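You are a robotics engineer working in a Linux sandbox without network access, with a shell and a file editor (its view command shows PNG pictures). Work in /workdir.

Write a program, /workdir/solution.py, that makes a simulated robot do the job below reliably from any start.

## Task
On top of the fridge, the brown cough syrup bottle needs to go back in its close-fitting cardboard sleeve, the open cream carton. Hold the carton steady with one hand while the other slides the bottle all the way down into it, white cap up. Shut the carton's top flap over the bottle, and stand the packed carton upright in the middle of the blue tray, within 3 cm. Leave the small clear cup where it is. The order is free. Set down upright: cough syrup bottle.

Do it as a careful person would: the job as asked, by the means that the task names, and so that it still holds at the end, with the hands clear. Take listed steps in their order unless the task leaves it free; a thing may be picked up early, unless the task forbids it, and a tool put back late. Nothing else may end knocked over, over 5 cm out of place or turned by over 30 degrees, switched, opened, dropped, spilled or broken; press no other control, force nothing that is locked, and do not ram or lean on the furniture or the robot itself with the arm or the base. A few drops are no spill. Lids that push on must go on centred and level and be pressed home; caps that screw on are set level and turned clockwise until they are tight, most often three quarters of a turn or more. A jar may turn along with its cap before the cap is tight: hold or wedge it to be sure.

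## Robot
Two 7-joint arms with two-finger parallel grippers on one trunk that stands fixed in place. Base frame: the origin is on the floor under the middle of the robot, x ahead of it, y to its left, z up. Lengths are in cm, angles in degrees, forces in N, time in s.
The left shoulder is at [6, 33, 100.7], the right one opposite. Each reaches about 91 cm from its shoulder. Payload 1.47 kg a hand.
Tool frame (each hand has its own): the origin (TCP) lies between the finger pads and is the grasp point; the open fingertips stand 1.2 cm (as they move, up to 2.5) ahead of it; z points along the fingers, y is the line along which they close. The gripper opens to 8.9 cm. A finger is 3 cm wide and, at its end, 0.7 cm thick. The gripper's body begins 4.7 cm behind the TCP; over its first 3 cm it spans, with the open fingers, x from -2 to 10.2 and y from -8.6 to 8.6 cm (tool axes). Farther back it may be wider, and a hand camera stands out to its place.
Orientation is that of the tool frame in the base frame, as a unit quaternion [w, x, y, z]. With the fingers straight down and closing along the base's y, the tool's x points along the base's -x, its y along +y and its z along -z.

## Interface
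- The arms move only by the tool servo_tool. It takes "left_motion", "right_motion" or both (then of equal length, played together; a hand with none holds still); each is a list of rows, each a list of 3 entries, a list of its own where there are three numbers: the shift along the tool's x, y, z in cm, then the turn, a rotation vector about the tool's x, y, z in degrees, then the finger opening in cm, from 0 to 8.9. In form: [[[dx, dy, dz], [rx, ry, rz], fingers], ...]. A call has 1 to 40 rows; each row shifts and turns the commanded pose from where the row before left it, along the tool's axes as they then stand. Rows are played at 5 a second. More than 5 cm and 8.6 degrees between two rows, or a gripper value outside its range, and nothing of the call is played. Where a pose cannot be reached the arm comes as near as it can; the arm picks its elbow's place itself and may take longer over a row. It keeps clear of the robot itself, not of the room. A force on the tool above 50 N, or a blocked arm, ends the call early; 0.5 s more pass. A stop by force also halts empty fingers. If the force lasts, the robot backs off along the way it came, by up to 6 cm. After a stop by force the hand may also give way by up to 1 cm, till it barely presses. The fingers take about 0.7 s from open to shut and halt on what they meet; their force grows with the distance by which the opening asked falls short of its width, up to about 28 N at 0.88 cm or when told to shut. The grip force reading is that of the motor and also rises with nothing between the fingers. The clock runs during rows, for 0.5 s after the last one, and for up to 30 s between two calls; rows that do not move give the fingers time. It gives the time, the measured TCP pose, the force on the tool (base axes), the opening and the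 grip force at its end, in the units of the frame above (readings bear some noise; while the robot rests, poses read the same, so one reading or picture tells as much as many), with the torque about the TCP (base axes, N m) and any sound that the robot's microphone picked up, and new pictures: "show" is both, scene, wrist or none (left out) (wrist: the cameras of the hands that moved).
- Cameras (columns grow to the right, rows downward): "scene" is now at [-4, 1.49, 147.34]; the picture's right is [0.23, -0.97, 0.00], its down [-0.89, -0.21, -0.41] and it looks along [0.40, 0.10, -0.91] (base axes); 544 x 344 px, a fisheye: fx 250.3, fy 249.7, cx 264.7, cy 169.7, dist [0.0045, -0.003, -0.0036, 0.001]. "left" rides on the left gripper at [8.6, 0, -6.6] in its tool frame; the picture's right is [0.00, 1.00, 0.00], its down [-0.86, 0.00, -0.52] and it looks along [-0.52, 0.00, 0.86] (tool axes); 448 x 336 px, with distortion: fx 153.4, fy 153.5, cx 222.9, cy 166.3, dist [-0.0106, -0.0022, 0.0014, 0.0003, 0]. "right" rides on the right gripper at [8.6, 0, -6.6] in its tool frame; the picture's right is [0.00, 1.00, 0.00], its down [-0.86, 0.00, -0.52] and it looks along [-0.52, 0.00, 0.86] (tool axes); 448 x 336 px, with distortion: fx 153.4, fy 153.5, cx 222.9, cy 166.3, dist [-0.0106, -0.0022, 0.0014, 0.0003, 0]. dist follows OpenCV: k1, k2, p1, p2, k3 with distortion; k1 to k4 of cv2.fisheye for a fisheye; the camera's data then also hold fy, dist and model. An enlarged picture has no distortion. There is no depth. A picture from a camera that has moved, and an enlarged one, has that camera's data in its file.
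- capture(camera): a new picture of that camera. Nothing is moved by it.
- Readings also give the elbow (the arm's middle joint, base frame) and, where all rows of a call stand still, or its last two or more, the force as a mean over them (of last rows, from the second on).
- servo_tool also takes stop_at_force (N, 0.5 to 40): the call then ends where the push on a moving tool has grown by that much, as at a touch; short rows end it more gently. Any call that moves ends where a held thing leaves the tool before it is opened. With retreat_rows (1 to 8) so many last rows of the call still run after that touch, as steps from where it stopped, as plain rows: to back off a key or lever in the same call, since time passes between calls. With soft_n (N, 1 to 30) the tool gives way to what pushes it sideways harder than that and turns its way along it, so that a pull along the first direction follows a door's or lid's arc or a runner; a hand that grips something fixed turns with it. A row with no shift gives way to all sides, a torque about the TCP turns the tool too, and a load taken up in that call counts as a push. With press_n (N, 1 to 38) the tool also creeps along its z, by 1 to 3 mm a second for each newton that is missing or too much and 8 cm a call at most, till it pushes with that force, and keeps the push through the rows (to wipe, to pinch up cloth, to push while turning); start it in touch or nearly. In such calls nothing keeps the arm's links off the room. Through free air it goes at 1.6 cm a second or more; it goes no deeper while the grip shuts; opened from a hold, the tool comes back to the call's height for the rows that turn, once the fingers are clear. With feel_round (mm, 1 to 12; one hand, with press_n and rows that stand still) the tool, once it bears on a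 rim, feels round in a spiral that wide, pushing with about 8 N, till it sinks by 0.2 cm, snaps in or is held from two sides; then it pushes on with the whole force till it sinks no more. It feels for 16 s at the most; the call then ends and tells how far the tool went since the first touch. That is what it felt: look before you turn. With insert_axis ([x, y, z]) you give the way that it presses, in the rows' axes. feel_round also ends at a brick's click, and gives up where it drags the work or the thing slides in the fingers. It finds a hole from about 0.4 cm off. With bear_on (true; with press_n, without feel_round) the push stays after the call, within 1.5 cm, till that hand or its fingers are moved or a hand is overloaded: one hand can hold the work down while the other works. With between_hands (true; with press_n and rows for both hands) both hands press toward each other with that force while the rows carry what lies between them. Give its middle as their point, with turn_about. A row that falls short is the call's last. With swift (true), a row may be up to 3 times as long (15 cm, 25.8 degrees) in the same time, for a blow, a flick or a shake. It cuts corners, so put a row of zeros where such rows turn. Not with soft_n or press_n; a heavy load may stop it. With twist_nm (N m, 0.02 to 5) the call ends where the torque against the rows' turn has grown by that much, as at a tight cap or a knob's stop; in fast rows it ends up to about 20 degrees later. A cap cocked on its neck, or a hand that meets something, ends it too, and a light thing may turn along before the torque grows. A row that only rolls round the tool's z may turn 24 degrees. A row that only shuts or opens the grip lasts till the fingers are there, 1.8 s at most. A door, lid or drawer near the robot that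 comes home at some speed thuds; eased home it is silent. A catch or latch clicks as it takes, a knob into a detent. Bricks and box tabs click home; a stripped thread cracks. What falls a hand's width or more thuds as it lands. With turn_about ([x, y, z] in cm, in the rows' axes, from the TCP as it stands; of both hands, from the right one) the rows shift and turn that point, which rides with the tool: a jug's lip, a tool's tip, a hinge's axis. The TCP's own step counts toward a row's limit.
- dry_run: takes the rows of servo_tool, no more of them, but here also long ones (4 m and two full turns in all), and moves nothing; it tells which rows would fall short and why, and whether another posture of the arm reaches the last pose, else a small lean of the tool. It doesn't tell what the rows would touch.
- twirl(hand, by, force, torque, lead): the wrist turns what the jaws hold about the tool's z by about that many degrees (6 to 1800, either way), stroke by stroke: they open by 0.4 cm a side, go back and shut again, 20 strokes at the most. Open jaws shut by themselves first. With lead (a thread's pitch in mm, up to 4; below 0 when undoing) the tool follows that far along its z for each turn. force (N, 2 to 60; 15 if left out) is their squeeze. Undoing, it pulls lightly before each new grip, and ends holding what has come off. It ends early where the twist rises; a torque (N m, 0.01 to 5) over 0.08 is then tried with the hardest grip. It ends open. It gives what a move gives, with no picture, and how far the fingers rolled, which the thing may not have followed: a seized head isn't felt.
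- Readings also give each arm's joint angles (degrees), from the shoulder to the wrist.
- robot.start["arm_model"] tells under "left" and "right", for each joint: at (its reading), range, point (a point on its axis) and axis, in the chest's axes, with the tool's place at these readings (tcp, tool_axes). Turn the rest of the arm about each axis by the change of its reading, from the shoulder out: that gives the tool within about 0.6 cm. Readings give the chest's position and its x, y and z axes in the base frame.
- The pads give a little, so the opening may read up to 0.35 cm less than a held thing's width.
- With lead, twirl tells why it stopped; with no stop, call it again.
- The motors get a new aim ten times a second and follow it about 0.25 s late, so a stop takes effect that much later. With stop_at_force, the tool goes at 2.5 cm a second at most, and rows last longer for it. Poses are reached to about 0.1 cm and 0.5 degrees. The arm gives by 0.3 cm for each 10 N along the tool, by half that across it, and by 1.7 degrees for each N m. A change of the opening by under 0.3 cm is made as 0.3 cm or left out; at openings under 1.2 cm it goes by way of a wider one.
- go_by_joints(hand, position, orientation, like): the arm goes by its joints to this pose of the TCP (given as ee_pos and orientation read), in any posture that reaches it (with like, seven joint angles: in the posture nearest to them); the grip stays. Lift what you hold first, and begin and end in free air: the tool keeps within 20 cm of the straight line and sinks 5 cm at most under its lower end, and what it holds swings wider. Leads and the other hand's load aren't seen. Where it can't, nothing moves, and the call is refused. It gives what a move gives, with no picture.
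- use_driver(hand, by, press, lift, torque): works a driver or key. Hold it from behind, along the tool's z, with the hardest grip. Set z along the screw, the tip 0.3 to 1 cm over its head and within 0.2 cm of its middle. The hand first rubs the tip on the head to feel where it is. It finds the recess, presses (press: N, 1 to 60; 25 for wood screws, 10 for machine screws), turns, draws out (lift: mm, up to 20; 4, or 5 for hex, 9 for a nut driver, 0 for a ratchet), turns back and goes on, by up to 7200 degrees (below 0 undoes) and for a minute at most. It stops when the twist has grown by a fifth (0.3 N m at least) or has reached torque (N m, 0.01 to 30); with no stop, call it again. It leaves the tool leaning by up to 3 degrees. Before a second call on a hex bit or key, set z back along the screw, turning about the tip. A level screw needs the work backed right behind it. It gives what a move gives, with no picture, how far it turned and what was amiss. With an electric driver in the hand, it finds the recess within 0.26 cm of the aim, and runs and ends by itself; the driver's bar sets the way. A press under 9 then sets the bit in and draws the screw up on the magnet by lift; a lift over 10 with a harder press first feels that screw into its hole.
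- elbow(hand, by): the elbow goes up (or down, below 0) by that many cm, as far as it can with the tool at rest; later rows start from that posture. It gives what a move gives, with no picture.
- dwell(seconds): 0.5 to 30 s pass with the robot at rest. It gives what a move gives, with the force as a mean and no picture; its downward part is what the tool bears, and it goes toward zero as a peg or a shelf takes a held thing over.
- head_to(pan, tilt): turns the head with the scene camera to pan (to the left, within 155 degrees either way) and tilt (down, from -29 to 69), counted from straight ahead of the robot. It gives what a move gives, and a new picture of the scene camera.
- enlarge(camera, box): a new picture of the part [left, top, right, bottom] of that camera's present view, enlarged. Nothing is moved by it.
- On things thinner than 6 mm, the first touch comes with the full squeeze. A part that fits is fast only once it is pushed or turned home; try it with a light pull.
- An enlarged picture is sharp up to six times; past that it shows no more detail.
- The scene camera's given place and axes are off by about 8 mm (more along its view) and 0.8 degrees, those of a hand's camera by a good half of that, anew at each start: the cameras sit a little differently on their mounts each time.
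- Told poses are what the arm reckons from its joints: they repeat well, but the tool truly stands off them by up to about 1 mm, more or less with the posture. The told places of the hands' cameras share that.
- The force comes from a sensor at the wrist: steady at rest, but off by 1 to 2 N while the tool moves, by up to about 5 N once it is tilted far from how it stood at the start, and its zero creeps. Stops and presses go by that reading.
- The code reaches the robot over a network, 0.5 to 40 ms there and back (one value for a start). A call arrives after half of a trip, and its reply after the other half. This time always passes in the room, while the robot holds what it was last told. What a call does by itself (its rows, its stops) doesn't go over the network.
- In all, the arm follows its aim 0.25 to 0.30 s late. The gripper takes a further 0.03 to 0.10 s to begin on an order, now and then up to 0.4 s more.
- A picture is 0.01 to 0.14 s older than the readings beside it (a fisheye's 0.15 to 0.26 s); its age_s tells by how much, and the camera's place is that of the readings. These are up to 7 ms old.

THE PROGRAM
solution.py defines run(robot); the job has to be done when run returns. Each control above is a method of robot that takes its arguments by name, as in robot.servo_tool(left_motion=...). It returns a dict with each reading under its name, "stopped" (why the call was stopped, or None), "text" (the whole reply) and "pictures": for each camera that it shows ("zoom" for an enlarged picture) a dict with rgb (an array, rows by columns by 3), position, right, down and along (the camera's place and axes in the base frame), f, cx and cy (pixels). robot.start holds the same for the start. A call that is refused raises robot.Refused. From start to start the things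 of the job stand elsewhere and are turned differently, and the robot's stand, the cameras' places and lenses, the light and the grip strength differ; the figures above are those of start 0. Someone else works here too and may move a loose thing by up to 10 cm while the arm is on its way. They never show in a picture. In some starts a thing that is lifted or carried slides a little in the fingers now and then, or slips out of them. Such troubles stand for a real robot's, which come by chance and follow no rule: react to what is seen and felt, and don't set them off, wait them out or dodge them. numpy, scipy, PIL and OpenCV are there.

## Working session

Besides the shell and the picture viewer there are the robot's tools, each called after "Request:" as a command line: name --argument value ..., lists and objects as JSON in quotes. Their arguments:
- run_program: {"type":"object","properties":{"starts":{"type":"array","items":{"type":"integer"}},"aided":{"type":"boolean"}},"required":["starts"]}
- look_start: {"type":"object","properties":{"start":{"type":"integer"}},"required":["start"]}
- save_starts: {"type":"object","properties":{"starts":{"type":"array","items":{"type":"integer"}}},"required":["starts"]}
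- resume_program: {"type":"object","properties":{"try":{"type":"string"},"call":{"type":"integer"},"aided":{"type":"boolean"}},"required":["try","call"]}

Start 0 reads:
clock: 0.0
left_ee_pos: [37.16, 12.48, 122.96]
left_orientation: [0.001, -0.001, 1.0, -0.001]
left_force: [0.0, 0.0, 0.0]
left_torque: [0.0, 0.0, 0.0]
left_grip_width: 8.87
left_grip_force: 0.1
left_joint angles: [46.2, -12.2, -10.2, 85.4, -2.2, 106.4, -144.4]
left_elbow: [5.89, 34.52, 130.41]
right_ee_pos: [35.09, -17.44, 114.79]
right_orientation: [0.0, 0.0, 1.0, 0.0]
right_force: [0.0, 0.0, 0.0]
right_torque: [0.0, 0.0, 0.0]
right_grip_width: 8.87
right_grip_force: 0.1
right_joint angles: [67.1, -30.6, -26.2, 111.7, -13.1, 96.1, -137.2]
right_elbow: [3.9, -43.9, 128.31]
chest position: [-0.01, -0.01, 100.7]
chest axes: [[1.0, 0.0004, 0.0], [-0.0004, 1.0, 0.0], [0.0, 0.0, 1.0]]
head pan, tilt: [13.5, 65.9]
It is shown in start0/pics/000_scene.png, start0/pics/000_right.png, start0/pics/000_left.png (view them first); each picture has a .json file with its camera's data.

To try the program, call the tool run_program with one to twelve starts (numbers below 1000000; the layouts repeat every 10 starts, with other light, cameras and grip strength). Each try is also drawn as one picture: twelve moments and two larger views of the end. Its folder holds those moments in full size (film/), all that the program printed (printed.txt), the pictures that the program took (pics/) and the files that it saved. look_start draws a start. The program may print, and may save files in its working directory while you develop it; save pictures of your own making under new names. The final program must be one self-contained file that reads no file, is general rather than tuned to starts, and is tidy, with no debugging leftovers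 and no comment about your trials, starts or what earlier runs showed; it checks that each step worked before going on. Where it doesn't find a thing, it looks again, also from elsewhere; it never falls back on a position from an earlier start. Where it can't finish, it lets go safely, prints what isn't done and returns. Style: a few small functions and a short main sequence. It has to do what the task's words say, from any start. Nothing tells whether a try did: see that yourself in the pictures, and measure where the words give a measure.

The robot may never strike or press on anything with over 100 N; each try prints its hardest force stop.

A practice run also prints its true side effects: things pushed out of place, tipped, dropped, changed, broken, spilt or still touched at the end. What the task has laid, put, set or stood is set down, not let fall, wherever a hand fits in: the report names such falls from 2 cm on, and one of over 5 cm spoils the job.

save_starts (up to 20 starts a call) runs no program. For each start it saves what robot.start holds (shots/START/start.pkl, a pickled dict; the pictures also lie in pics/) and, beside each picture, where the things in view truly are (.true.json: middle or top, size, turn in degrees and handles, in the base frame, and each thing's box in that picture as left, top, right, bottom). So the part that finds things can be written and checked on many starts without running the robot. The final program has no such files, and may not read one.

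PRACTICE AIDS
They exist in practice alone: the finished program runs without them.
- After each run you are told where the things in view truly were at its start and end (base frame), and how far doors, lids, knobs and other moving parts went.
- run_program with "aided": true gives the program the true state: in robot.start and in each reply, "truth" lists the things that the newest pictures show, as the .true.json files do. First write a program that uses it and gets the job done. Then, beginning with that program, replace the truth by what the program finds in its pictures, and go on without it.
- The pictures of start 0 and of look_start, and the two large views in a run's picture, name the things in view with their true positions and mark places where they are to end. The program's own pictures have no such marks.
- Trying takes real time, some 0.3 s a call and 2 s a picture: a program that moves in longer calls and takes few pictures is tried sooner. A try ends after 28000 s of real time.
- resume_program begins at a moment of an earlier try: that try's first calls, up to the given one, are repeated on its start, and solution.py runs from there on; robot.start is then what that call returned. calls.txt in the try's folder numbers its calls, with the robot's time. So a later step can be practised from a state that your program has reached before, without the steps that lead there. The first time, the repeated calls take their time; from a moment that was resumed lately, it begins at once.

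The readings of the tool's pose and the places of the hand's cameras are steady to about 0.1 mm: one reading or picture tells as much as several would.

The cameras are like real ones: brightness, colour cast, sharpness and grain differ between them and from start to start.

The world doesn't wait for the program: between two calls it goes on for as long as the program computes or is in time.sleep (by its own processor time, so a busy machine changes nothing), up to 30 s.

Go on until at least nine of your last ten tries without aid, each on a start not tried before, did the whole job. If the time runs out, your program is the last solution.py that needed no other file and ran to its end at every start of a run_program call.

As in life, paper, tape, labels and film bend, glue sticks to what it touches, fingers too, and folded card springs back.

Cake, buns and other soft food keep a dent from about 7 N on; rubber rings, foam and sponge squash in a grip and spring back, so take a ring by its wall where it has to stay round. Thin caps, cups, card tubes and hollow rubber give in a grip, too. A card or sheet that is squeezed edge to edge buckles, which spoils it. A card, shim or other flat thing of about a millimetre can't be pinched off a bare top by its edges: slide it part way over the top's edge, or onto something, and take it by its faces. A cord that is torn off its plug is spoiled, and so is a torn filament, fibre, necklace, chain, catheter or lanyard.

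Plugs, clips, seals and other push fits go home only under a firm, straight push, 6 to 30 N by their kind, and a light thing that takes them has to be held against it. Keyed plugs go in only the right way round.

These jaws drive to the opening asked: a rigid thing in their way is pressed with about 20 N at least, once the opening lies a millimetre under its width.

```bash
cd /workdir; ls -laR . | head -50; cat start0/pics/*.json; nproc; python3 -c "import cv2, scipy, numpy; print(cv2.__version__, scipy.__version__, numpy.__version__)"
```

```text
.:
total 16
drwxr-xr-x  4 agent agent 4096 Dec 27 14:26 .
drwxr-xr-x 22 root  root  4096 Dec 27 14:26 ..
drwxr-xr-x  2 agent agent 4096 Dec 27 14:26 pics
drwxr-xr-x  3 agent agent 4096 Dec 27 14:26 start0

./pics:
total 8
drwxr-xr-x 2 agent agent 4096 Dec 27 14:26 .
drwxr-xr-x 4 agent agent 4096 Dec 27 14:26 ..

./start0:
total 12
drwxr-xr-x 3 agent agent 4096 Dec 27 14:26 .
drwxr-xr-x 4 agent agent 4096 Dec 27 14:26 ..
drwxr-xr-x 2 agent agent 4096 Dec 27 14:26 pics

./start0/pics:
total 708
drwxr-xr-x 2 agent agent   4096 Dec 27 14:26 .
drwxr-xr-x 3 agent agent   4096 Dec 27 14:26 ..
-rw-r--r-- 1 agent agent    273 Jan  1  1970 000_left.json
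-rw-r--r-- 1 agent agent 195845 Jan  1  1970 000_left.png
-rw-r--r-- 1 agent agent    273 Jan  1  1970 000_right.json
-rw-r--r-- 1 agent agent 211714 Jan  1  1970 000_right.png
-rw-r--r-- 1 agent agent    268 Jan  1  1970 000_scene.json
-rw-r--r-- 1 agent agent 291161 Jan  1  1970 000_scene.png
{"position": [28.48, 12.49, 129.59], "right": [-0.002, 1.0, -0.0018], "down": [0.8547, 0.0027, 0.5192], "along": [0.5192, -0.0006, -0.8547], "f": 153.4, "cx": 222.9, "cy": 166.3, "fy": 153.5, "dist": [-0.0106, -0.0022, 0.0014, 0.0003, 0], "model": "radial", "age_s": 0.032}{"position": [26.52, -17.44, 121.33], "right": [-0.0002, 1.0, -0.0006], "down": [0.8555, 0.0005, 0.518], "along": [0.518, -0.0004, -0.8555], "f": 153.4, "cx": 222.9, "cy": 166.3, "fy": 153.5, "dist": [-0.0106, -0.0022, 0.0014, 0.0003, 0], "model": "radial", "age_s": 0.038}{"position": [-4.0, 1.49, 147.34], "right": [0.234, -0.9722, 0.0], "down": [-0.8877, -0.2136, -0.4078], "along": [0.3965, 0.0954, -0.9131], "f": 250.3, "cx": 264.7, "cy": 169.7, "fy": 249.7, "dist": [0.0045, -0.003, -0.0036, 0.001], "model": "fisheye", "age_s": 0.178}2
4.12.0 1.16.1 2.3.5
```

View /workdir/start0/pics/000_scene.png

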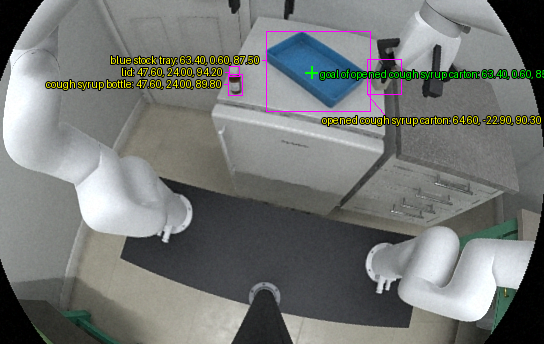

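View /workdir/start0/pics/000_right.png

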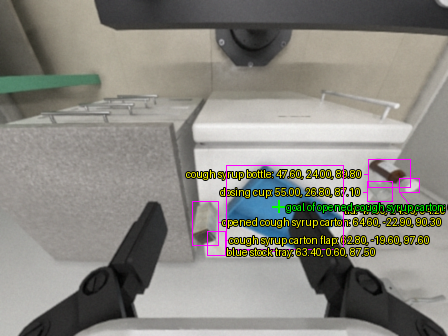

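View /workdir/start0/pics/000_left.png

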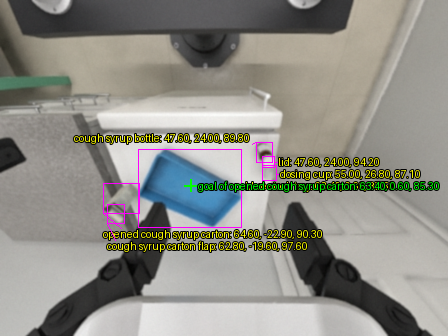

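Request:
save_starts --starts '[0,1,2,3,4,5,6,7,8,9,10,11,12,13,14,15,16,17,18,19]'

```text
shots/0: start.pkl, pics/000_scene.true.json, pics/000_right.true.json, pics/000_left.true.json
shots/1: start.pkl, pics/000_scene.true.json, pics/000_right.true.json, pics/000_left.true.json
shots/2: start.pkl, pics/000_scene.true.json, pics/000_right.true.json, pics/000_left.true.json
shots/3: start.pkl, pics/000_scene.true.json, pics/000_right.true.json, pics/000_left.true.json
shots/4: start.pkl, pics/000_scene.true.json, pics/000_right.true.json, pics/000_left.true.json
shots/5: start.pkl, pics/000_scene.true.json, pics/000_right.true.json, pics/000_left.true.json
shots/6: start.pkl, pics/000_scene.true.json, pics/000_right.true.json, pics/000_left.true.json
shots/7: start.pkl, pics/000_scene.true.json, pics/000_right.true.json, pics/000_left.true.json
shots/8: start.pkl, pics/000_scene.true.json, pics/000_right.true.json, pics/000_left.true.json
shots/9: start.pkl, pics/000_scene.true.json, pics/000_right.true.json, pics/000_left.true.json
shots/10: start.pkl, pics/000_scene.true.json, pics/000_right.true.json, pics/000_left.true.json
shots/11: start.pkl, pics/000_scene.true.json, pics/000_right.true.json, pics/000_left.true.json
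shots/12: start.pkl, pics/000_scene.true.json, pics/000_right.true.json, pics/000_left.true.json
shots/13: start.pkl, pics/000_scene.true.json, pics/000_right.true.json, pics/000_left.true.json
shots/14: start.pkl, pics/000_scene.true.json, pics/000_right.true.json, pics/000_left.true.json
shots/15: start.pkl, pics/000_scene.true.json, pics/000_right.true.json, pics/000_left.true.json
shots/16: start.pkl, pics/000_scene.true.json, pics/000_right.true.json, pics/000_left.true.json
shots/17: start.pkl, pics/000_scene.true.json, pics/000_right.true.json, pics/000_left.true.json
shots/18: start.pkl, pics/000_scene.true.json, pics/000_right.true.json, pics/000_left.true.json
shots/19: start.pkl, pics/000_scene.true.json, pics/000_right.true.json, pics/000_left.true.json
```

```bash
cd /workdir; cat shots/0/pics/000_left.true.json; echo; ls shots/0/pics; python3 -c "
import pickle
s=pickle.load(open('shots/0/start.pkl','rb'))
for k,v in s.items():
    if k=='pictures':
        for c,p in v.items(): print(c,{a:(b.shape if hasattr(b,'shape') and a=='rgb' else b) for a,b in p.items()})
    else: print(k,repr(v))
"
```

```text
{"time_s": 0.0, "things": [{"name": "cough syrup bottle", "centre": [47.6, 24.0, 89.8], "size": [3.8, 3.8, 9.6], "yaw": 179.0, "tilt": 0, "foot_top_z": [85.0, 94.6], "box": [256, 142, 272, 162]}, {"name": "opened cough syrup carton", "centre": [64.6, -22.9, 90.3], "size": [4.7, 4.7, 10.7], "yaw": 29.0, "tilt": 0, "foot_top_z": [85.0, 95.7], "box": [103, 183, 139, 213]}, {"name": "opened cough syrup carton", "top": [64.6, -22.9, 85.3], "size": [4.2, 4.2], "yaw": 29.0}, {"name": "cough syrup carton flap", "centre": [62.8, -19.6, 97.6], "handles": [[62.2, -18.4, 99.6]], "moves": "turns", "axis": [-0.88, -0.48, 0.0], "pivot": [63.5, -20.8, 95.7], "now": 125.0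, "shut_open": [0.0, 170.0], "box": [107, 204, 124, 223]}, {"name": "blue stock tray", "top": [63.4, 0.6, 85.3], "size": [17.0, 28.0], "yaw": -33.0}, {"name": "lid", "centre": [47.6, 24.0, 94.2], "size": [2.9, 2.9, 1.5], "yaw": 179.0, "tilt": 0, "foot_top_z": [93.4, 94.9], "box": [262, 156, 274, 167]}, {"name": "dosing cup", "centre": [55.0, 26.8, 87.1], "size": [4.1, 4.0, 4.2], "yaw": -180.0, "tilt": 0, "foot_top_z": [85.0, 89.2], "box": [262, 165, 276, 180]}, {"name": "blue stock tray", "centre": [63.4, 0.6, 87.5], "size": [19.0, 30.0, 5.0], "yaw": -33.0, "tilt": 0, "foot_top_z": [85.0, 90.0], "box": [138, 149, 241, 227]}]}
000_left.json
000_left.png
000_left.true.json
000_right.json
000_right.png
000_right.true.json
000_scene.json
000_scene.png
000_scene.true.json
stopped None
text 'clock: 0.0\nleft_ee_pos: [37.16, 12.48, 122.96]\nleft_orientation: [0.001, -0.001, 1.0, -0.001]\nleft_force: [0.0, 0.0, 0.0]\nleft_torque: [0.0, 0.0, 0.0]\nleft_grip_width: 8.87\nleft_grip_force: 0.1\nleft_joint angles: [46.2, -12.2, -10.2, 85.4, -2.2, 106.4, -144.4]\nleft_elbow: [5.89, 34.52, 130.41]\nright_ee_pos: [35.09, -17.44, 114.79]\nright_orientation: [0.0, 0.0, 1.0, 0.0]\nright_force: [0.0, 0.0, 0.0]\nright_torque: [0.0, 0.0, 0.0]\nright_grip_width: 8.87\nright_grip_force: 0.1\nright_joint angles: [67.1, -30.6, -26.2, 111.7, -13.1, 96.1, -137.2]\nright_elbow: [3.9, -43.9, 128.31]\nchest position: [-0.01, -0.01, 100.7]\nchest axes: [[1.0, 0.0004, 0.0], [-0.0004, 1.0, 0.0], [0.0, 0.0, 1.0]]\nhead pan, tilt: [13.5, 65.9]'
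clock 0.0
left_ee_pos [37.16, 12.48, 122.96]
left_orientation [0.001, -0.001, 1.0, -0.001]
left_force [0.0, 0.0, 0.0]
left_torque [0.0, 0.0, 0.0]
left_grip_width 8.87
left_grip_force 0.1
left_joint angles [46.2, -12.2, -10.2, 85.4, -2.2, 106.4, -144.4]
left_elbow [5.89, 34.52, 130.41]
right_ee_pos [35.09, -17.44, 114.79]
right_orientation [0.0, 0.0, 1.0, 0.0]
right_force [0.0, 0.0, 0.0]
right_torque [0.0, 0.0, 0.0]
right_grip_width 8.87
right_grip_force 0.1
right_joint angles [67.1, -30.6, -26.2, 111.7, -13.1, 96.1, -137.2]
right_elbow [3.9, -43.9, 128.31]
chest position [-0.01, -0.01, 100.7]
chest axes [[1.0, 0.0004, 0.0], [-0.0004, 1.0, 0.0], [0.0, 0.0, 1.0]]
head pan, tilt [13.5, 65.9]
scene {'position': array([ -4.  ,   1.49, 147.34]), 'right': array([ 0.234 , -0.9722,  0.    ]), 'down': array([-0.8877, -0.2136, -0.4078]), 'along': array([ 0.3965,  0.0954, -0.9131]), 'f': 250.3, 'cx': 264.7, 'cy': 169.7, 'fy': 249.7, 'dist': array([ 0.0045, -0.003 , -0.0036,  0.001 ]), 'model': 'fisheye', 'age_s': 0.178, 'rgb': (344, 544, 3)}
right {'position': array([ 26.52, -17.44, 121.33]), 'right': array([-2.e-04,  1.e+00, -6.e-04]), 'down': array([8.555e-01, 5.000e-04, 5.180e-01]), 'along': array([ 5.180e-01, -4.000e-04, -8.555e-01]), 'f': 153.4, 'cx': 222.9, 'cy': 166.3, 'fy': 153.5, 'dist': array([-0.0106, -0.0022,  0.0014,  0.0003,  0.    ]), 'model': 'radial', 'age_s': 0.038, 'rgb': (336, 448, 3)}
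left {'position': array([ 28.48,  12.49, 129.59]), 'right': array([-0.002 ,  1.    , -0.0018]), 'down': array([0.8547, 0.0027, 0.5192]), 'along': array([ 5.192e-01, -6.000e-04, -8.547e-01]), 'f': 153.4, 'cx': 222.9, 'cy': 166.3, 'fy': 153.5, 'dist': array([-0.0106, -0.0022,  0.0014,  0.0003,  0.    ]), 'model': 'radial', 'age_s': 0.032, 'rgb': (336, 448, 3)}
arm_model {'left': {'at': [46.22, -12.24, -10.25, 85.44, -2.23, 106.45, -144.35], 'range': [[-175.0, 175.0], [-116.0, 118.0], [-175.0, 175.0], [-3.0, 181.0], [-175.0, 175.0], [-95.0, 178.0], [-175.0, 175.0]], 'point': [[6.0, 33.0, 0.0], [6.0, 33.0, 0.0], [1.7, 37.49, 28.63], [5.87, 34.49, 29.73], [30.95, 16.93, 46.93], [30.95, 16.93, 46.93], [37.15, 12.49, 37.25]], 'axis': [[0.0, 0.0, -1.0], [0.7221, 0.6918, 0.0], [0.1467, -0.1531, -0.9773], [0.5903, 0.8063, -0.0377], [-0.7796, 0.5573, -0.2857], [0.5817, 0.8134, -0.0005], [-0.0018, 0.0019, 1.0]], 'slides': [False, False, False, False, False, False, False], 'tcp': [37.18, 12.46, 22.27], 'tool_axes': [[-1.0, -0.0013, -0.0018], [-0.0013, 1.0, -0.0019], [0.0018, -0.0019, -1.0]]}, 'right': {'at': [67.14, -30.6, -26.16, 111.69, -13.09, 96.12, -137.17], 'range': [[-175.0, 175.0], [-116.0, 118.0], [-175.0, 175.0], [-3.0, 181.0], [-175.0, 175.0], [-95.0, 178.0], [-175.0, 175.0]], 'point': [[6.0, -33.0, 0.0], [6.0, -33.0, 0.0], [0.21, -46.74, 25.22], [3.91, -43.9, 27.62], [29.5, -22.59, 38.77], [29.5, -22.59, 38.77], [35.08, -17.44, 29.07]], 'axis': [[0.0, 0.0, 1.0], [-0.9214, 0.3885, 0.0], [-0.1978, -0.469, 0.8608], [-0.6796, 0.6984, 0.2244], [0.7295, 0.6756, 0.1063], [-0.6794, 0.7337, -0.0008], [0.0003, -0.0008, -1.0]], 'slides': [False, False, False, False, False, False, False], 'tcp': [35.08, -17.45, 14.09], 'tool_axes': [[-1.0, 0.0006, -0.0003], [0.0006, 1.0, -0.0008], [0.0003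, -0.0008, -1.0]]}}
```

```bash
cd /workdir; cat > tab.py <<'E'
import json,pickle,sys
for i in range(20):
    th={}
    for c in ['scene','left','right']:
        for t in json.load(open(f'shots/{i}/pics/000_{c}.true.json'))['things']:
            t=dict(t); t.pop('box',None)
            th[(t['name'],'top' in t)]=t
    s=pickle.load(open(f'shots/{i}/start.pkl','rb'))
    print('==',i,s['left_ee_pos'],s['right_ee_pos'],s['head pan, tilt'],s['chest position'], s['left_orientation'],s['right_orientation'], s['pictures']['scene']['position'])
    for k,t in sorted(th.items()):
        if k[1]: continue
        print('   ',{a:b for a,b in t.items() if a not in('tilt','moves')})
E
python3 tab.py
```

```text
== 0 [37.16, 12.48, 122.96] [35.09, -17.44, 114.79] [13.5, 65.9] [-0.01, -0.01, 100.7] [0.001, -0.001, 1.0, -0.001] [0.0, 0.0, 1.0, 0.0] [ -4.     1.49 147.34]
    {'name': 'blue stock tray', 'centre': [63.4, 0.6, 87.5], 'size': [19.0, 30.0, 5.0], 'yaw': -33.0, 'foot_top_z': [85.0, 90.0]}
    {'name': 'cough syrup bottle', 'centre': [47.6, 24.0, 89.8], 'size': [3.8, 3.8, 9.6], 'yaw': 179.0, 'foot_top_z': [85.0, 94.6]}
    {'name': 'cough syrup carton flap', 'centre': [62.8, -19.6, 97.6], 'handles': [[62.2, -18.4, 99.6]], 'axis': [-0.88, -0.48, 0.0], 'pivot': [63.5, -20.8, 95.7], 'now': 125.0, 'shut_open': [0.0, 170.0]}
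    {'name': 'dosing cup', 'centre': [55.0, 26.8, 87.1], 'size': [4.1, 4.0, 4.2], 'yaw': -180.0, 'foot_top_z': [85.0, 89.2]}
    {'name': 'lid', 'centre': [47.6, 24.0, 94.2], 'size': [2.9, 2.9, 1.5], 'yaw': 179.0, 'foot_top_z': [93.4, 94.9]}
    {'name': 'opened cough syrup carton', 'centre': [64.6, -22.9, 90.3], 'size': [4.7, 4.7, 10.7], 'yaw': 29.0, 'foot_top_z': [85.0, 95.7]}
== 1 [33.9, 19.43, 119.15] [37.9, -9.9, 115.81] [10.8, 42.2] [-0.01, -0.01, 100.7] [-0.001, -0.001, 1.0, 0.001] [0.0, 0.0, 1.0, 0.0] [ -1.23   1.71 150.61]
    {'name': 'cough syrup bottle', 'centre': [51.7, 18.2, 89.8], 'size': [3.8, 3.8, 9.6], 'yaw': -138.0, 'foot_top_z': [85.0, 94.6]}
    {'name': 'cough syrup carton flap', 'centre': [44.9, 5.0, 97.6], 'handles': [[43.5, 4.9, 99.6]], 'axis': [0.1, -0.99, 0.0], 'pivot': [46.3, 5.2, 95.7], 'now': 125.0, 'shut_open': [0.0, 170.0]}
    {'name': 'dosing cup', 'centre': [50.0, 26.0, 87.1], 'size': [4.1, 4.0, 4.2], 'yaw': -180.0, 'foot_top_z': [85.0, 89.2]}
    {'name': 'lid', 'centre': [51.7, 18.2, 94.2], 'size': [2.9, 2.9, 1.5], 'yaw': -138.0, 'foot_top_z': [93.4, 94.9]}
    {'name': 'opened cough syrup carton', 'centre': [48.6, 5.4, 90.3], 'size': [4.7, 4.7, 10.7], 'yaw': 96.0, 'foot_top_z': [85.0, 95.7]}
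== 2 [38.46, 7.41, 120.01] [30.23, -24.9, 116.69] [17.0, 59.8] [-0.01, 0.01, 100.69] [0.0, -0.001, 1.0, 0.0] [-0.001, 0.0, 1.0, 0.0] [ -3.3    2.11 148.08]
    {'name': 'cough syrup bottle', 'centre': [62.3, 7.9, 89.8], 'size': [3.8, 3.8, 9.6], 'yaw': -168.0, 'foot_top_z': [85.0, 94.6]}
    {'name': 'cough syrup carton flap', 'centre': [42.0, -23.3, 97.6], 'handles': [[42.4, -24.5, 99.6]], 'axis': [0.93, 0.36, 0.0], 'pivot': [41.5, -22.0, 95.7], 'now': 125.0, 'shut_open': [0.0, 170.0]}
    {'name': 'dosing cup', 'centre': [50.0, 7.4, 87.1], 'size': [4.1, 4.0, 4.2], 'yaw': -180.0, 'foot_top_z': [85.0, 89.2]}
    {'name': 'lid', 'centre': [62.3, 7.9, 94.2], 'size': [2.9, 2.9, 1.5], 'yaw': -168.0, 'foot_top_z': [93.4, 94.9]}
    {'name': 'opened cough syrup carton', 'centre': [40.6, -19.8, 90.3], 'size': [4.7, 4.7, 10.7], 'yaw': -159.0, 'foot_top_z': [85.0, 95.7]}
== 3 [35.92, 59.62, 119.35] [37.09, -12.61, 118.72] [4.3, 64.1] [-0.01, 0.02, 100.69] [0.0, 0.0, 1.0, 0.0] [0.0, 0.0, 1.0, 0.0] [ -3.59   0.49 147.55]
    {'name': 'cough syrup bottle', 'centre': [63.3, 26.4, 89.8], 'size': [3.8, 3.8, 9.6], 'yaw': 177.0, 'foot_top_z': [85.0, 94.6]}
    {'name': 'cough syrup carton flap', 'centre': [60.7, -10.5, 97.6], 'handles': [[61.9, -9.9, 99.6]], 'axis': [-0.46, 0.89, 0.0], 'pivot': [59.5, -11.2, 95.7], 'now': 125.0, 'shut_open': [0.0, 170.0]}
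    {'name': 'opened cough syrup carton', 'centre': [57.4, -12.3, 90.3], 'size': [4.7, 4.7, 10.7], 'yaw': -63.0, 'foot_top_z': [85.0, 95.7]}
== 4 [38.32, 7.86, 119.18] [32.16, -22.33, 119.14] [-18.0, 41.2] [0.0, -0.01, 100.7] [0.0, 0.0, 1.0, 0.0] [0.0, 0.0, 1.0, 0.0] [ -1.44  -2.85 150.77]
    {'name': 'cough syrup bottle', 'centre': [50.5, -0.2, 89.8], 'size': [3.8, 3.8, 9.6], 'yaw': -32.0, 'foot_top_z': [85.0, 94.6]}
    {'name': 'cough syrup carton flap', 'centre': [57.9, -22.1, 97.6], 'handles': [[56.5, -22.2, 99.6]], 'axis': [0.04, -1.0, 0.0], 'pivot': [59.3, -22.1, 95.7], 'now': 125.0, 'shut_open': [0.0, 170.0]}
    {'name': 'dosing cup', 'centre': [62.9, 22.0, 87.1], 'size': [4.1, 4.0, 4.2], 'yaw': -180.0, 'foot_top_z': [85.0, 89.2]}
    {'name': 'lid', 'centre': [50.5, -0.2, 94.2], 'size': [2.9, 2.9, 1.5], 'yaw': -32.0, 'foot_top_z': [93.4, 94.9]}
    {'name': 'opened cough syrup carton', 'centre': [61.6, -22.0, 90.3], 'size': [4.7, 4.7, 10.7], 'yaw': 92.0, 'foot_top_z': [85.0, 95.7]}
== 5 [38.55, 7.05, 119.01] [33.62, -19.99, 118.19] [-2.1, 53.1] [0.01, 0.02, 100.68] [0.001, -0.001, 1.0, 0.0] [0.0, 0.0, 1.0, 0.0] [ -2.18  -0.3  148.96]
    {'name': 'blue stock tray', 'centre': [61.9, -8.3, 87.5], 'size': [19.0, 30.0, 5.0], 'yaw': -11.0, 'foot_top_z': [85.0, 90.0]}
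    {'name': 'cough syrup bottle', 'centre': [61.0, 20.9, 89.8], 'size': [3.8, 3.8, 9.6], 'yaw': 6.0, 'foot_top_z': [85.0, 94.6]}
    {'name': 'cough syrup carton flap', 'centre': [40.6, -20.0, 97.6], 'handles': [[40.0, -21.2, 99.6]], 'axis': [0.9, -0.43, 0.0], 'pivot': [41.2, -18.7, 95.7], 'now': 125.0, 'shut_open': [0.0, 170.0]}
    {'name': 'dosing cup', 'centre': [51.9, 22.0, 87.1], 'size': [4.1, 4.0, 4.2], 'yaw': -180.0, 'foot_top_z': [85.0, 89.2]}
    {'name': 'lid', 'centre': [61.0, 20.9, 94.2], 'size': [2.9, 2.9, 1.5], 'yaw': 6.0, 'foot_top_z': [93.4, 94.9]}
    {'name': 'opened cough syrup carton', 'centre': [42.2, -16.6, 90.3], 'size': [4.7, 4.7, 10.7], 'yaw': 155.0, 'foot_top_z': [85.0, 95.7]}
== 6 [35.64, 16.22, 120.48] [34.66, -18.21, 120.86] [21.0, 53.6] [-0.0, 0.01, 100.71] [0.0, 0.0, 1.0, 0.0] [0.0, -0.001, 1.0, 0.0] [ -2.75   2.86 148.9 ]
    {'name': 'cough syrup bottle', 'centre': [47.8, 25.4, 89.8], 'size': [3.8, 3.8, 9.6], 'yaw': 146.0, 'foot_top_z': [85.0, 94.6]}
    {'name': 'cough syrup carton flap', 'centre': [56.6, -9.9, 97.6], 'handles': [[57.9, -9.9, 99.6]], 'axis': [-0.02, 1.0, 0.0], 'pivot': [55.2, -9.9, 95.7], 'now': 125.0, 'shut_open': [0.0, 170.0]}
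    {'name': 'dosing cup', 'centre': [50.0, 16.4, 87.1], 'size': [4.1, 4.0, 4.2], 'yaw': -180.0, 'foot_top_z': [85.0, 89.2]}
    {'name': 'lid', 'centre': [47.8, 25.4, 94.2], 'size': [2.9, 2.9, 1.5], 'yaw': 146.0, 'foot_top_z': [93.4, 94.9]}
    {'name': 'opened cough syrup carton', 'centre': [52.8, -10.0, 90.3], 'size': [4.7, 4.7, 10.7], 'yaw': -89.0, 'foot_top_z': [85.0, 95.7]}
== 7 [38.33, 8.15, 118.66] [34.64, -18.2, 115.61] [-26.4, 49.8] [0.01, 0.01, 100.71] [0.0, -0.002, 1.0, 0.0] [0.0, 0.0, 1.0, 0.0] [ -2.68  -3.73 149.44]
    {'name': 'cough syrup bottle', 'centre': [49.2, -2.7, 89.8], 'size': [3.8, 3.8, 9.6], 'yaw': -83.0, 'foot_top_z': [85.0, 94.6]}
    {'name': 'cough syrup carton flap', 'centre': [69.0, -14.5, 97.6], 'handles': [[68.4, -13.4, 99.6]], 'axis': [-0.89, -0.46, 0.0], 'pivot': [69.6, -15.8, 95.7], 'now': 125.0, 'shut_open': [0.0, 170.0]}
    {'name': 'dosing cup', 'centre': [63.4, 22.0, 87.1], 'size': [4.1, 4.0, 4.2], 'yaw': -180.0, 'foot_top_z': [85.0, 89.2]}
    {'name': 'lid', 'centre': [49.2, -2.7, 94.2], 'size': [2.9, 2.9, 1.5], 'yaw': -83.0, 'foot_top_z': [93.4, 94.9]}
    {'name': 'opened cough syrup carton', 'centre': [70.7, -17.9, 90.3], 'size': [4.7, 4.7, 10.7], 'yaw': 27.0, 'foot_top_z': [85.0, 95.7]}
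== 8 [38.0, 9.43, 113.66] [33.52, -20.15, 120.16] [-9.6, 42.0] [0.01, 0.01, 100.71] [0.001, 0.0, 1.0, 0.001] [0.0, 0.0, 1.0, 0.0] [ -1.19  -1.52 150.64]
    {'name': 'cough syrup bottle', 'centre': [45.1, 13.5, 89.8], 'size': [3.8, 3.8, 9.6], 'yaw': -114.0, 'foot_top_z': [85.0, 94.6]}
    {'name': 'cough syrup carton flap', 'centre': [46.6, -16.0, 97.6], 'handles': [[45.5, -16.8, 99.6]], 'axis': [0.59, -0.81, 0.0], 'pivot': [47.7, -15.2, 95.7], 'now': 125.0, 'shut_open': [0.0, 170.0]}
    {'name': 'dosing cup', 'centre': [55.0, 7.8, 87.1], 'size': [4.1, 4.0, 4.2], 'yaw': -180.0, 'foot_top_z': [85.0, 89.2]}
    {'name': 'lid', 'centre': [45.1, 13.5, 94.2], 'size': [2.9, 2.9, 1.5], 'yaw': -114.0, 'foot_top_z': [93.4, 94.9]}
    {'name': 'opened cough syrup carton', 'centre': [49.6, -13.8, 90.3], 'size': [4.7, 4.7, 10.7], 'yaw': 126.0, 'foot_top_z': [85.0, 95.7]}
== 9 [33.55, 20.32, 115.17] [52.36, -7.38, 113.42] [-17.6, 26.9] [-0.0, 0.02, 100.7] [-0.001, -0.002, 1.0, 0.001] [-0.001, -0.001, 1.0, 0.0] [ -0.58  -3.06 153.18]
    {'name': 'blue stock tray', 'centre': [81.4, -2.9, 87.5], 'size': [19.0, 30.0, 5.0], 'yaw': -176.0, 'foot_top_z': [85.0, 90.0]}
    {'name': 'cough syrup bottle', 'centre': [83.7, 21.2, 89.8], 'size': [3.8, 3.8, 9.6], 'yaw': -129.0, 'foot_top_z': [85.0, 94.6]}
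    {'name': 'cough syrup carton flap', 'centre': [62.6, 13.1, 97.6], 'handles': [[61.5, 13.9, 99.6]], 'axis': [-0.59, -0.81, 0.0], 'pivot': [63.7, 12.3, 95.7], 'now': 125.0, 'shut_open': [0.0, 170.0]}
    {'name': 'dosing cup', 'centre': [66.2, 22.0, 87.1], 'size': [4.1, 4.0, 4.2], 'yaw': -180.0, 'foot_top_z': [85.0, 89.2]}
    {'name': 'opened cough syrup carton', 'centre': [65.6, 10.9, 90.3], 'size': [4.7, 4.7, 10.7], 'yaw': 54.0, 'foot_top_z': [85.0, 95.7]}
== 10 [38.44, 7.47, 115.64] [31.68, -23.05, 122.95] [17.4, 24.8] [-0.02, 0.01, 100.71] [0.0, 0.0, 1.0, 0.0] [0.0, 0.0, 1.0, 0.0] [ -0.49   3.04 153.56]
    {'name': 'blue stock tray', 'centre': [63.4, 0.6, 87.5], 'size': [19.0, 30.0, 5.0], 'yaw': -33.0, 'foot_top_z': [85.0, 90.0]}
    {'name': 'cough syrup bottle', 'centre': [47.6, 24.0, 89.8], 'size': [3.8, 3.8, 9.6], 'yaw': 179.0, 'foot_top_z': [85.0, 94.6]}
    {'name': 'cough syrup carton flap', 'centre': [62.8, -19.6, 97.6], 'handles': [[62.2, -18.4, 99.6]], 'axis': [-0.88, -0.48, 0.0], 'pivot': [63.5, -20.8, 95.7], 'now': 125.0, 'shut_open': [0.0, 170.0]}
    {'name': 'dosing cup', 'centre': [55.0, 26.8, 87.1], 'size': [4.1, 4.0, 4.2], 'yaw': -180.0, 'foot_top_z': [85.0, 89.2]}
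    {'name': 'lid', 'centre': [47.6, 24.0, 94.2], 'size': [2.9, 2.9, 1.5], 'yaw': 179.0, 'foot_top_z': [93.4, 94.9]}
    {'name': 'opened cough syrup carton', 'centre': [64.6, -22.9, 90.3], 'size': [4.7, 4.7, 10.7], 'yaw': 29.0, 'foot_top_z': [85.0, 95.7]}
== 11 [38.7, 25.43, 123.95] [38.37, -7.77, 117.51] [-8.9, 68.5] [0.0, -0.01, 100.69] [0.0, 0.0, 1.0, 0.0] [0.0, 0.0, 1.0, 0.0] [ -4.27  -0.93 147.07]
    {'name': 'cough syrup bottle', 'centre': [51.7, 18.2, 89.8], 'size': [3.8, 3.8, 9.6], 'yaw': -138.0, 'foot_top_z': [85.0, 94.6]}
    {'name': 'cough syrup carton flap', 'centre': [44.9, 5.0, 97.6], 'handles': [[43.5, 4.9, 99.6]], 'axis': [0.1, -0.99, 0.0], 'pivot': [46.3, 5.2, 95.7], 'now': 125.0, 'shut_open': [0.0, 170.0]}
    {'name': 'dosing cup', 'centre': [50.0, 26.0, 87.1], 'size': [4.1, 4.0, 4.2], 'yaw': -180.0, 'foot_top_z': [85.0, 89.2]}
    {'name': 'lid', 'centre': [51.7, 18.2, 94.2], 'size': [2.9, 2.9, 1.5], 'yaw': -138.0, 'foot_top_z': [93.4, 94.9]}
    {'name': 'opened cough syrup carton', 'centre': [48.6, 5.4, 90.3], 'size': [4.7, 4.7, 10.7], 'yaw': 96.0, 'foot_top_z': [85.0, 95.7]}
== 12 [31.96, 1.63, 121.06] [30.48, -24.57, 118.16] [-20.5, 51.3] [0.01, 0.01, 100.71] [0.0, 0.001, 1.0, 0.0] [0.0, 0.0, 1.0, 0.0] [ -2.49  -2.89 149.22]
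    {'name': 'cough syrup bottle', 'centre': [62.3, 7.9, 89.8], 'size': [3.8, 3.8, 9.6], 'yaw': -168.0, 'foot_top_z': [85.0, 94.6]}
    {'name': 'cough syrup carton flap', 'centre': [42.0, -23.3, 97.6], 'handles': [[42.4, -24.5, 99.6]], 'axis': [0.93, 0.36, 0.0], 'pivot': [41.4, -22.0, 95.7], 'now': 125.0, 'shut_open': [0.0, 170.0]}
    {'name': 'dosing cup', 'centre': [50.0, 7.4, 87.1], 'size': [4.1, 4.0, 4.2], 'yaw': -180.0, 'foot_top_z': [85.0, 89.2]}
    {'name': 'lid', 'centre': [62.3, 7.9, 94.2], 'size': [2.9, 2.9, 1.5], 'yaw': -168.0, 'foot_top_z': [93.4, 94.9]}
    {'name': 'opened cough syrup carton', 'centre': [40.6, -19.8, 90.3], 'size': [4.7, 4.7, 10.7], 'yaw': -159.0, 'foot_top_z': [85.0, 95.7]}
== 13 [35.22, 17.13, 117.26] [37.06, -12.65, 120.43] [11.5, 30.7] [-0.01, -0.01, 100.69] [0.0, -0.001, 1.0, 0.0] [0.0, 0.0, 1.0, 0.0] [ -0.49   1.98 152.51]
    {'name': 'cough syrup bottle', 'centre': [63.3, 26.4, 89.8], 'size': [3.8, 3.8, 9.6], 'yaw': 177.0, 'foot_top_z': [85.0, 94.6]}
    {'name': 'cough syrup carton flap', 'centre': [60.7, -10.5, 97.6], 'handles': [[61.9, -9.9, 99.6]], 'axis': [-0.46, 0.89, 0.0], 'pivot': [59.5, -11.2, 95.7], 'now': 125.0, 'shut_open': [0.0, 170.0]}
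    {'name': 'lid', 'centre': [63.3, 26.4, 94.2], 'size': [2.9, 2.9, 1.5], 'yaw': 177.0, 'foot_top_z': [93.4, 94.9]}
    {'name': 'opened cough syrup carton', 'centre': [57.4, -12.3, 90.3], 'size': [4.7, 4.7, 10.7], 'yaw': -63.0, 'foot_top_z': [85.0, 95.7]}
== 14 [38.11, 9.0, 119.9] [31.81, -22.97, 119.36] [7.6, 33.7] [0.0, 0.0, 100.69] [0.0, -0.001, 1.0, 0.0] [0.0, 0.001, 1.0, 0.0] [ -0.54   1.28 152.01]
    {'name': 'cough syrup bottle', 'centre': [50.5, -0.2, 89.8], 'size': [3.8, 3.8, 9.6], 'yaw': -32.0, 'foot_top_z': [85.0, 94.6]}
    {'name': 'cough syrup carton flap', 'centre': [57.9, -22.1, 97.6], 'handles': [[56.5, -22.2, 99.6]], 'axis': [0.04, -1.0, 0.0], 'pivot': [59.3, -22.1, 95.7], 'now': 125.0, 'shut_open': [0.0, 170.0]}
    {'name': 'dosing cup', 'centre': [62.9, 22.0, 87.1], 'size': [4.1, 4.0, 4.2], 'yaw': -180.0, 'foot_top_z': [85.0, 89.2]}
    {'name': 'lid', 'centre': [50.5, -0.2, 94.2], 'size': [2.9, 2.9, 1.5], 'yaw': -32.0, 'foot_top_z': [93.4, 94.9]}
    {'name': 'opened cough syrup carton', 'centre': [61.6, -22.0, 90.3], 'size': [4.7, 4.7, 10.7], 'yaw': 92.0, 'foot_top_z': [85.0, 95.7]}
== 15 [39.19, 55.38, 113.87] [31.39, -23.44, 115.92] [11.2, 53.5] [-0.0, -0.01, 100.69] [0.0, 0.0, 1.0, 0.0] [0.0, 0.0, 1.0, 0.0] [ -2.36   1.55 148.92]
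    {'name': 'cough syrup bottle', 'centre': [61.0, 20.9, 89.8], 'size': [3.8, 3.8, 9.6], 'yaw': 6.0, 'foot_top_z': [85.0, 94.6]}
    {'name': 'cough syrup carton flap', 'centre': [40.6, -20.0, 97.6], 'handles': [[40.0, -21.2, 99.6]], 'axis': [0.9, -0.43, 0.0], 'pivot': [41.2, -18.7, 95.7], 'now': 125.0, 'shut_open': [0.0, 170.0]}
    {'name': 'dosing cup', 'centre': [51.9, 22.0, 87.1], 'size': [4.1, 4.0, 4.2], 'yaw': -180.0, 'foot_top_z': [85.0, 89.2]}
    {'name': 'opened cough syrup carton', 'centre': [42.2, -16.6, 90.3], 'size': [4.7, 4.7, 10.7], 'yaw': 155.0, 'foot_top_z': [85.0, 95.7]}
== 16 [34.91, 17.76, 118.14] [34.39, -18.7, 122.69] [7.8, 45.0] [-0.01, -0.02, 100.7] [0.0, 0.0, 1.0, 0.0] [0.0, 0.0, 1.0, 0.0] [ -1.42   1.2  150.16]
    {'name': 'cough syrup bottle', 'centre': [47.8, 25.4, 89.8], 'size': [3.8, 3.8, 9.6], 'yaw': 146.0, 'foot_top_z': [85.0, 94.6]}
    {'name': 'cough syrup carton flap', 'centre': [56.6, -9.9, 97.6], 'handles': [[57.9, -9.9, 99.6]], 'axis': [-0.02, 1.0, 0.0], 'pivot': [55.2, -9.9, 95.7], 'now': 125.0, 'shut_open': [0.0, 170.0]}
    {'name': 'dosing cup', 'centre': [50.0, 16.4, 87.1], 'size': [4.1, 4.0, 4.2], 'yaw': -180.0, 'foot_top_z': [85.0, 89.2]}
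    {'name': 'lid', 'centre': [47.8, 25.4, 94.2], 'size': [2.9, 2.9, 1.5], 'yaw': 146.0, 'foot_top_z': [93.4, 94.9]}
    {'name': 'opened cough syrup carton', 'centre': [52.8, -10.0, 90.3], 'size': [4.7, 4.7, 10.7], 'yaw': -89.0, 'foot_top_z': [85.0, 95.7]}
== 17 [31.78, 4.14, 116.07] [33.45, -20.38, 118.43] [-19.1, 54.8] [-0.02, -0.01, 100.69] [-0.001, -0.002, 1.0, -0.002] [0.0, 0.0, 1.0, -0.001] [ -2.8   -2.57 148.72]
    {'name': 'cough syrup bottle', 'centre': [49.2, -2.7, 89.8], 'size': [3.8, 3.8, 9.6], 'yaw': -83.0, 'foot_top_z': [85.0, 94.6]}
    {'name': 'cough syrup carton flap', 'centre': [69.0, -14.5, 97.6], 'handles': [[68.4, -13.4, 99.6]], 'axis': [-0.89, -0.46, 0.0], 'pivot': [69.6, -15.8, 95.7], 'now': 125.0, 'shut_open': [0.0, 170.0]}
    {'name': 'lid', 'centre': [49.2, -2.7, 94.2], 'size': [2.9, 2.9, 1.5], 'yaw': -83.0, 'foot_top_z': [93.4, 94.9]}
    {'name': 'opened cough syrup carton', 'centre': [70.7, -17.9, 90.3], 'size': [4.7, 4.7, 10.7], 'yaw': 27.0, 'foot_top_z': [85.0, 95.7]}
== 18 [36.55, 14.01, 120.54] [33.3, -20.59, 114.72] [-20.0, 62.2] [-0.01, 0.0, 100.69] [0.0, 0.0, 1.0, 0.0] [0.0, -0.001, 1.0, 0.0] [ -3.73  -2.35 147.78]
    {'name': 'cough syrup bottle', 'centre': [45.1, 13.5, 89.8], 'size': [3.8, 3.8, 9.6], 'yaw': -114.0, 'foot_top_z': [85.0, 94.6]}
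    {'name': 'cough syrup carton flap', 'centre': [46.6, -16.0, 97.6], 'handles': [[45.5, -16.8, 99.6]], 'axis': [0.59, -0.81, 0.0], 'pivot': [47.7, -15.2, 95.7], 'now': 125.0, 'shut_open': [0.0, 170.0]}
    {'name': 'dosing cup', 'centre': [55.0, 7.8, 87.1], 'size': [4.1, 4.0, 4.2], 'yaw': -180.0, 'foot_top_z': [85.0, 89.2]}
    {'name': 'lid', 'centre': [45.1, 13.5, 94.2], 'size': [2.9, 2.9, 1.5], 'yaw': -114.0, 'foot_top_z': [93.4, 94.9]}
    {'name': 'opened cough syrup carton', 'centre': [49.6, -13.8, 90.3], 'size': [4.7, 4.7, 10.7], 'yaw': 126.0, 'foot_top_z': [85.0, 95.7]}
== 19 [34.17, 19.22, 114.61] [37.31, -11.92, 118.02] [24.2, 54.7] [-0.01, 0.01, 100.7] [-0.001, 0.0, 1.0, 0.001] [0.0, 0.0, 1.0, -0.001] [ -3.04   3.22 148.75]
    {'name': 'cough syrup bottle', 'centre': [83.7, 21.2, 89.8], 'size': [3.8, 3.8, 9.6], 'yaw': -129.0, 'foot_top_z': [85.0, 94.6]}
    {'name': 'cough syrup carton flap', 'centre': [62.6, 13.1, 97.6], 'handles': [[61.5, 13.9, 99.6]], 'axis': [-0.59, -0.81, 0.0], 'pivot': [63.7, 12.3, 95.7], 'now': 125.0, 'shut_open': [0.0, 170.0]}
    {'name': 'dosing cup', 'centre': [66.2, 22.0, 87.1], 'size': [4.1, 4.0, 4.2], 'yaw': -180.0, 'foot_top_z': [85.0, 89.2]}
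    {'name': 'opened cough syrup carton', 'centre': [65.6, 10.9, 90.3], 'size': [4.7, 4.7, 10.7], 'yaw': 54.0, 'foot_top_z': [85.0, 95.7]}
```

```bash
cd /workdir; python3 -c "
from PIL import Image
import pickle
for name,idx in [('a',range(0,6)),('b',range(6,12))]:
    W=Image.new('RGB',(544*3,344*2))
    for k,i in enumerate(idx):
        s=pickle.load(open(f'shots/{i}/start.pkl','rb'))
        W.paste(Image.fromarray(s['pictures']['scene']['rgb']),((k%3)*544,(k//3)*344))
    W.save(f'pics/m_{name}.png')
"
```

```text
(no output)
```

View /workdir/pics/m_a.png

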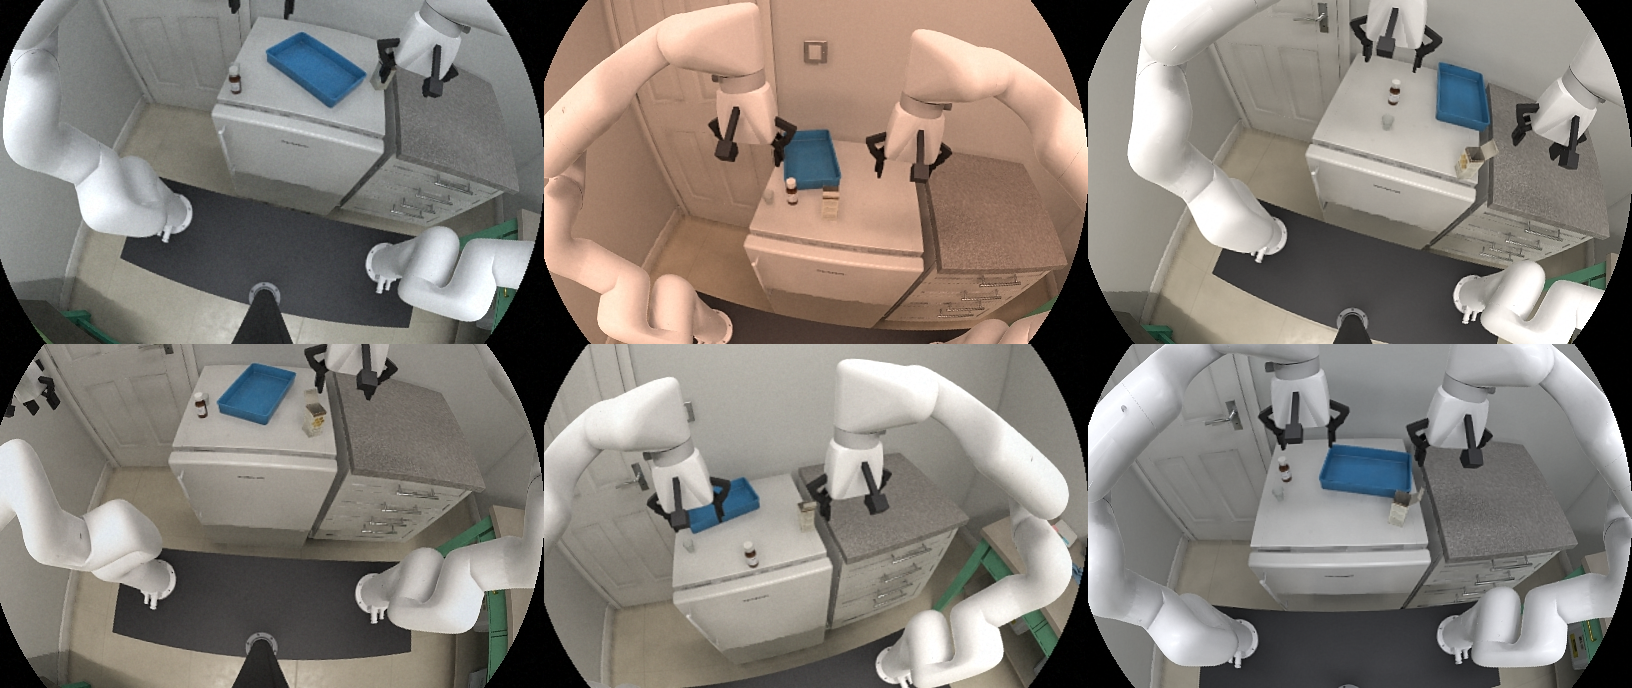

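View /workdir/pics/m_b.png

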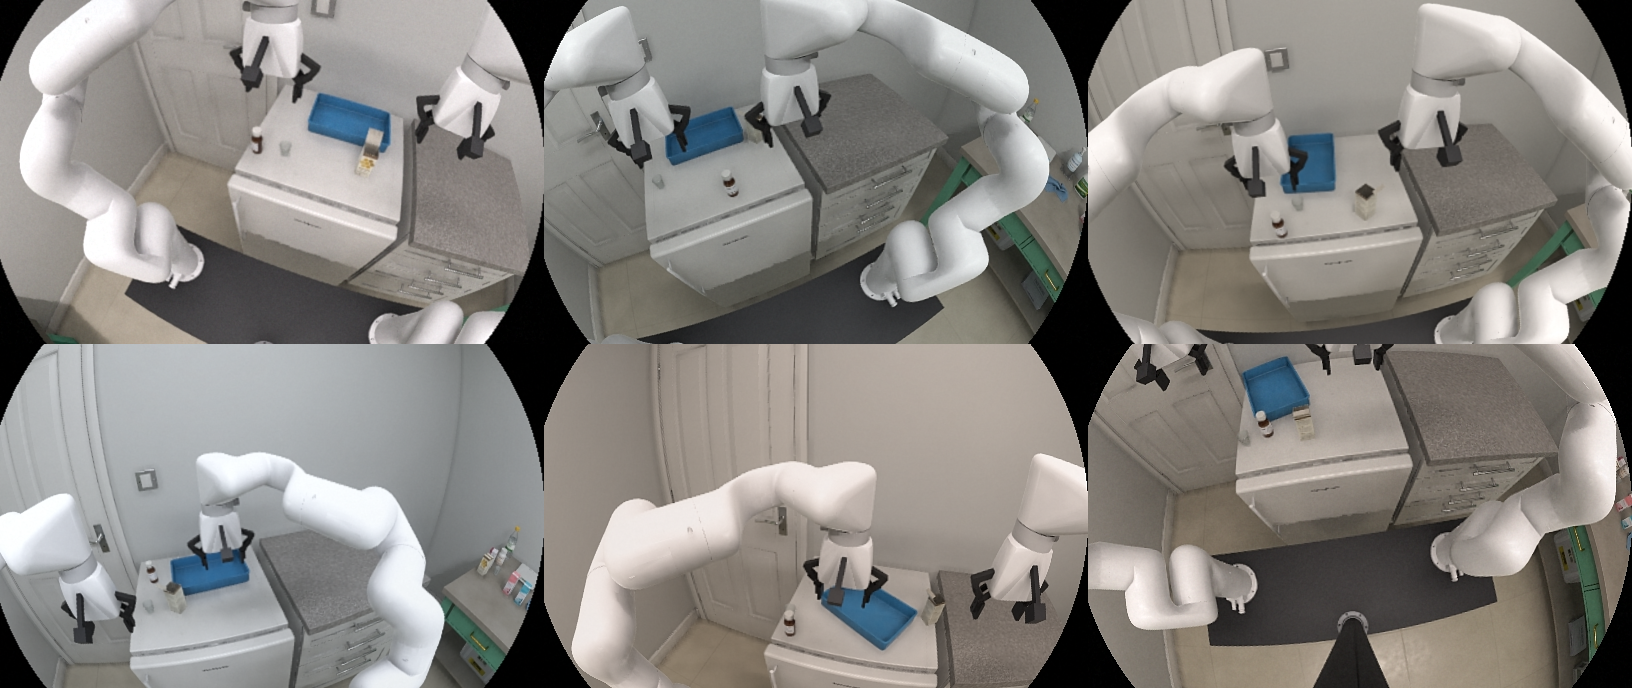

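```bash
cd /workdir; cat > solution.py <<'E'
import numpy as np, pickle
from scipy.spatial.transform import Rotation as Rot

def pose(r,h):
    q=r[h+'_orientation']
    return np.array(r[h+'_ee_pos'],float), Rot.from_quat([q[1],q[2],q[3],q[0]]).as_matrix()

def rows_to(p0,R0,p1,R1,g,n):
    rv=Rot.from_matrix(R0.T@R1).as_rotvec()
    rows=[];R=R0
    for i in range(n):
        d=R.T@(p1-p0)/n
        rows.append([d.tolist(),np.degrees(rv/n).tolist(),g])
        R=R@Rot.from_rotvec(rv/n).as_matrix()
    return rows

def run(robot):
    r=robot.start
    D=np.array([[-1,0,0],[0,1,0],[0,0,-1.]])
    pl,Rl=pose(r,'left');pr,Rr=pose(r,'right')
    r=robot.servo_tool(left_motion=rows_to(pl,Rl,np.array([35,42,118.]),D,8.9,12),right_motion=rows_to(pr,Rr,np.array([35,-42,118.]),D,8.9,12))
    print(r['text'])
    r=robot.head_to(pan=0,tilt=45)
    print(r['text'])
    print(r.get('truth'))
    r=robot.enlarge(camera='scene',box=[170,90,370,240])
    print(r['text'])
    print({k:v for k,v in r['pictures']['zoom'].items() if k!='rgb'}, r['pictures']['zoom']['rgb'].shape)
    print(r.get('truth'))
    r=robot.dry_run(left_motion=[[[-50,0,0],[0,0,0],8.9]])
    print(r)
E
```

```text
(no output)
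```

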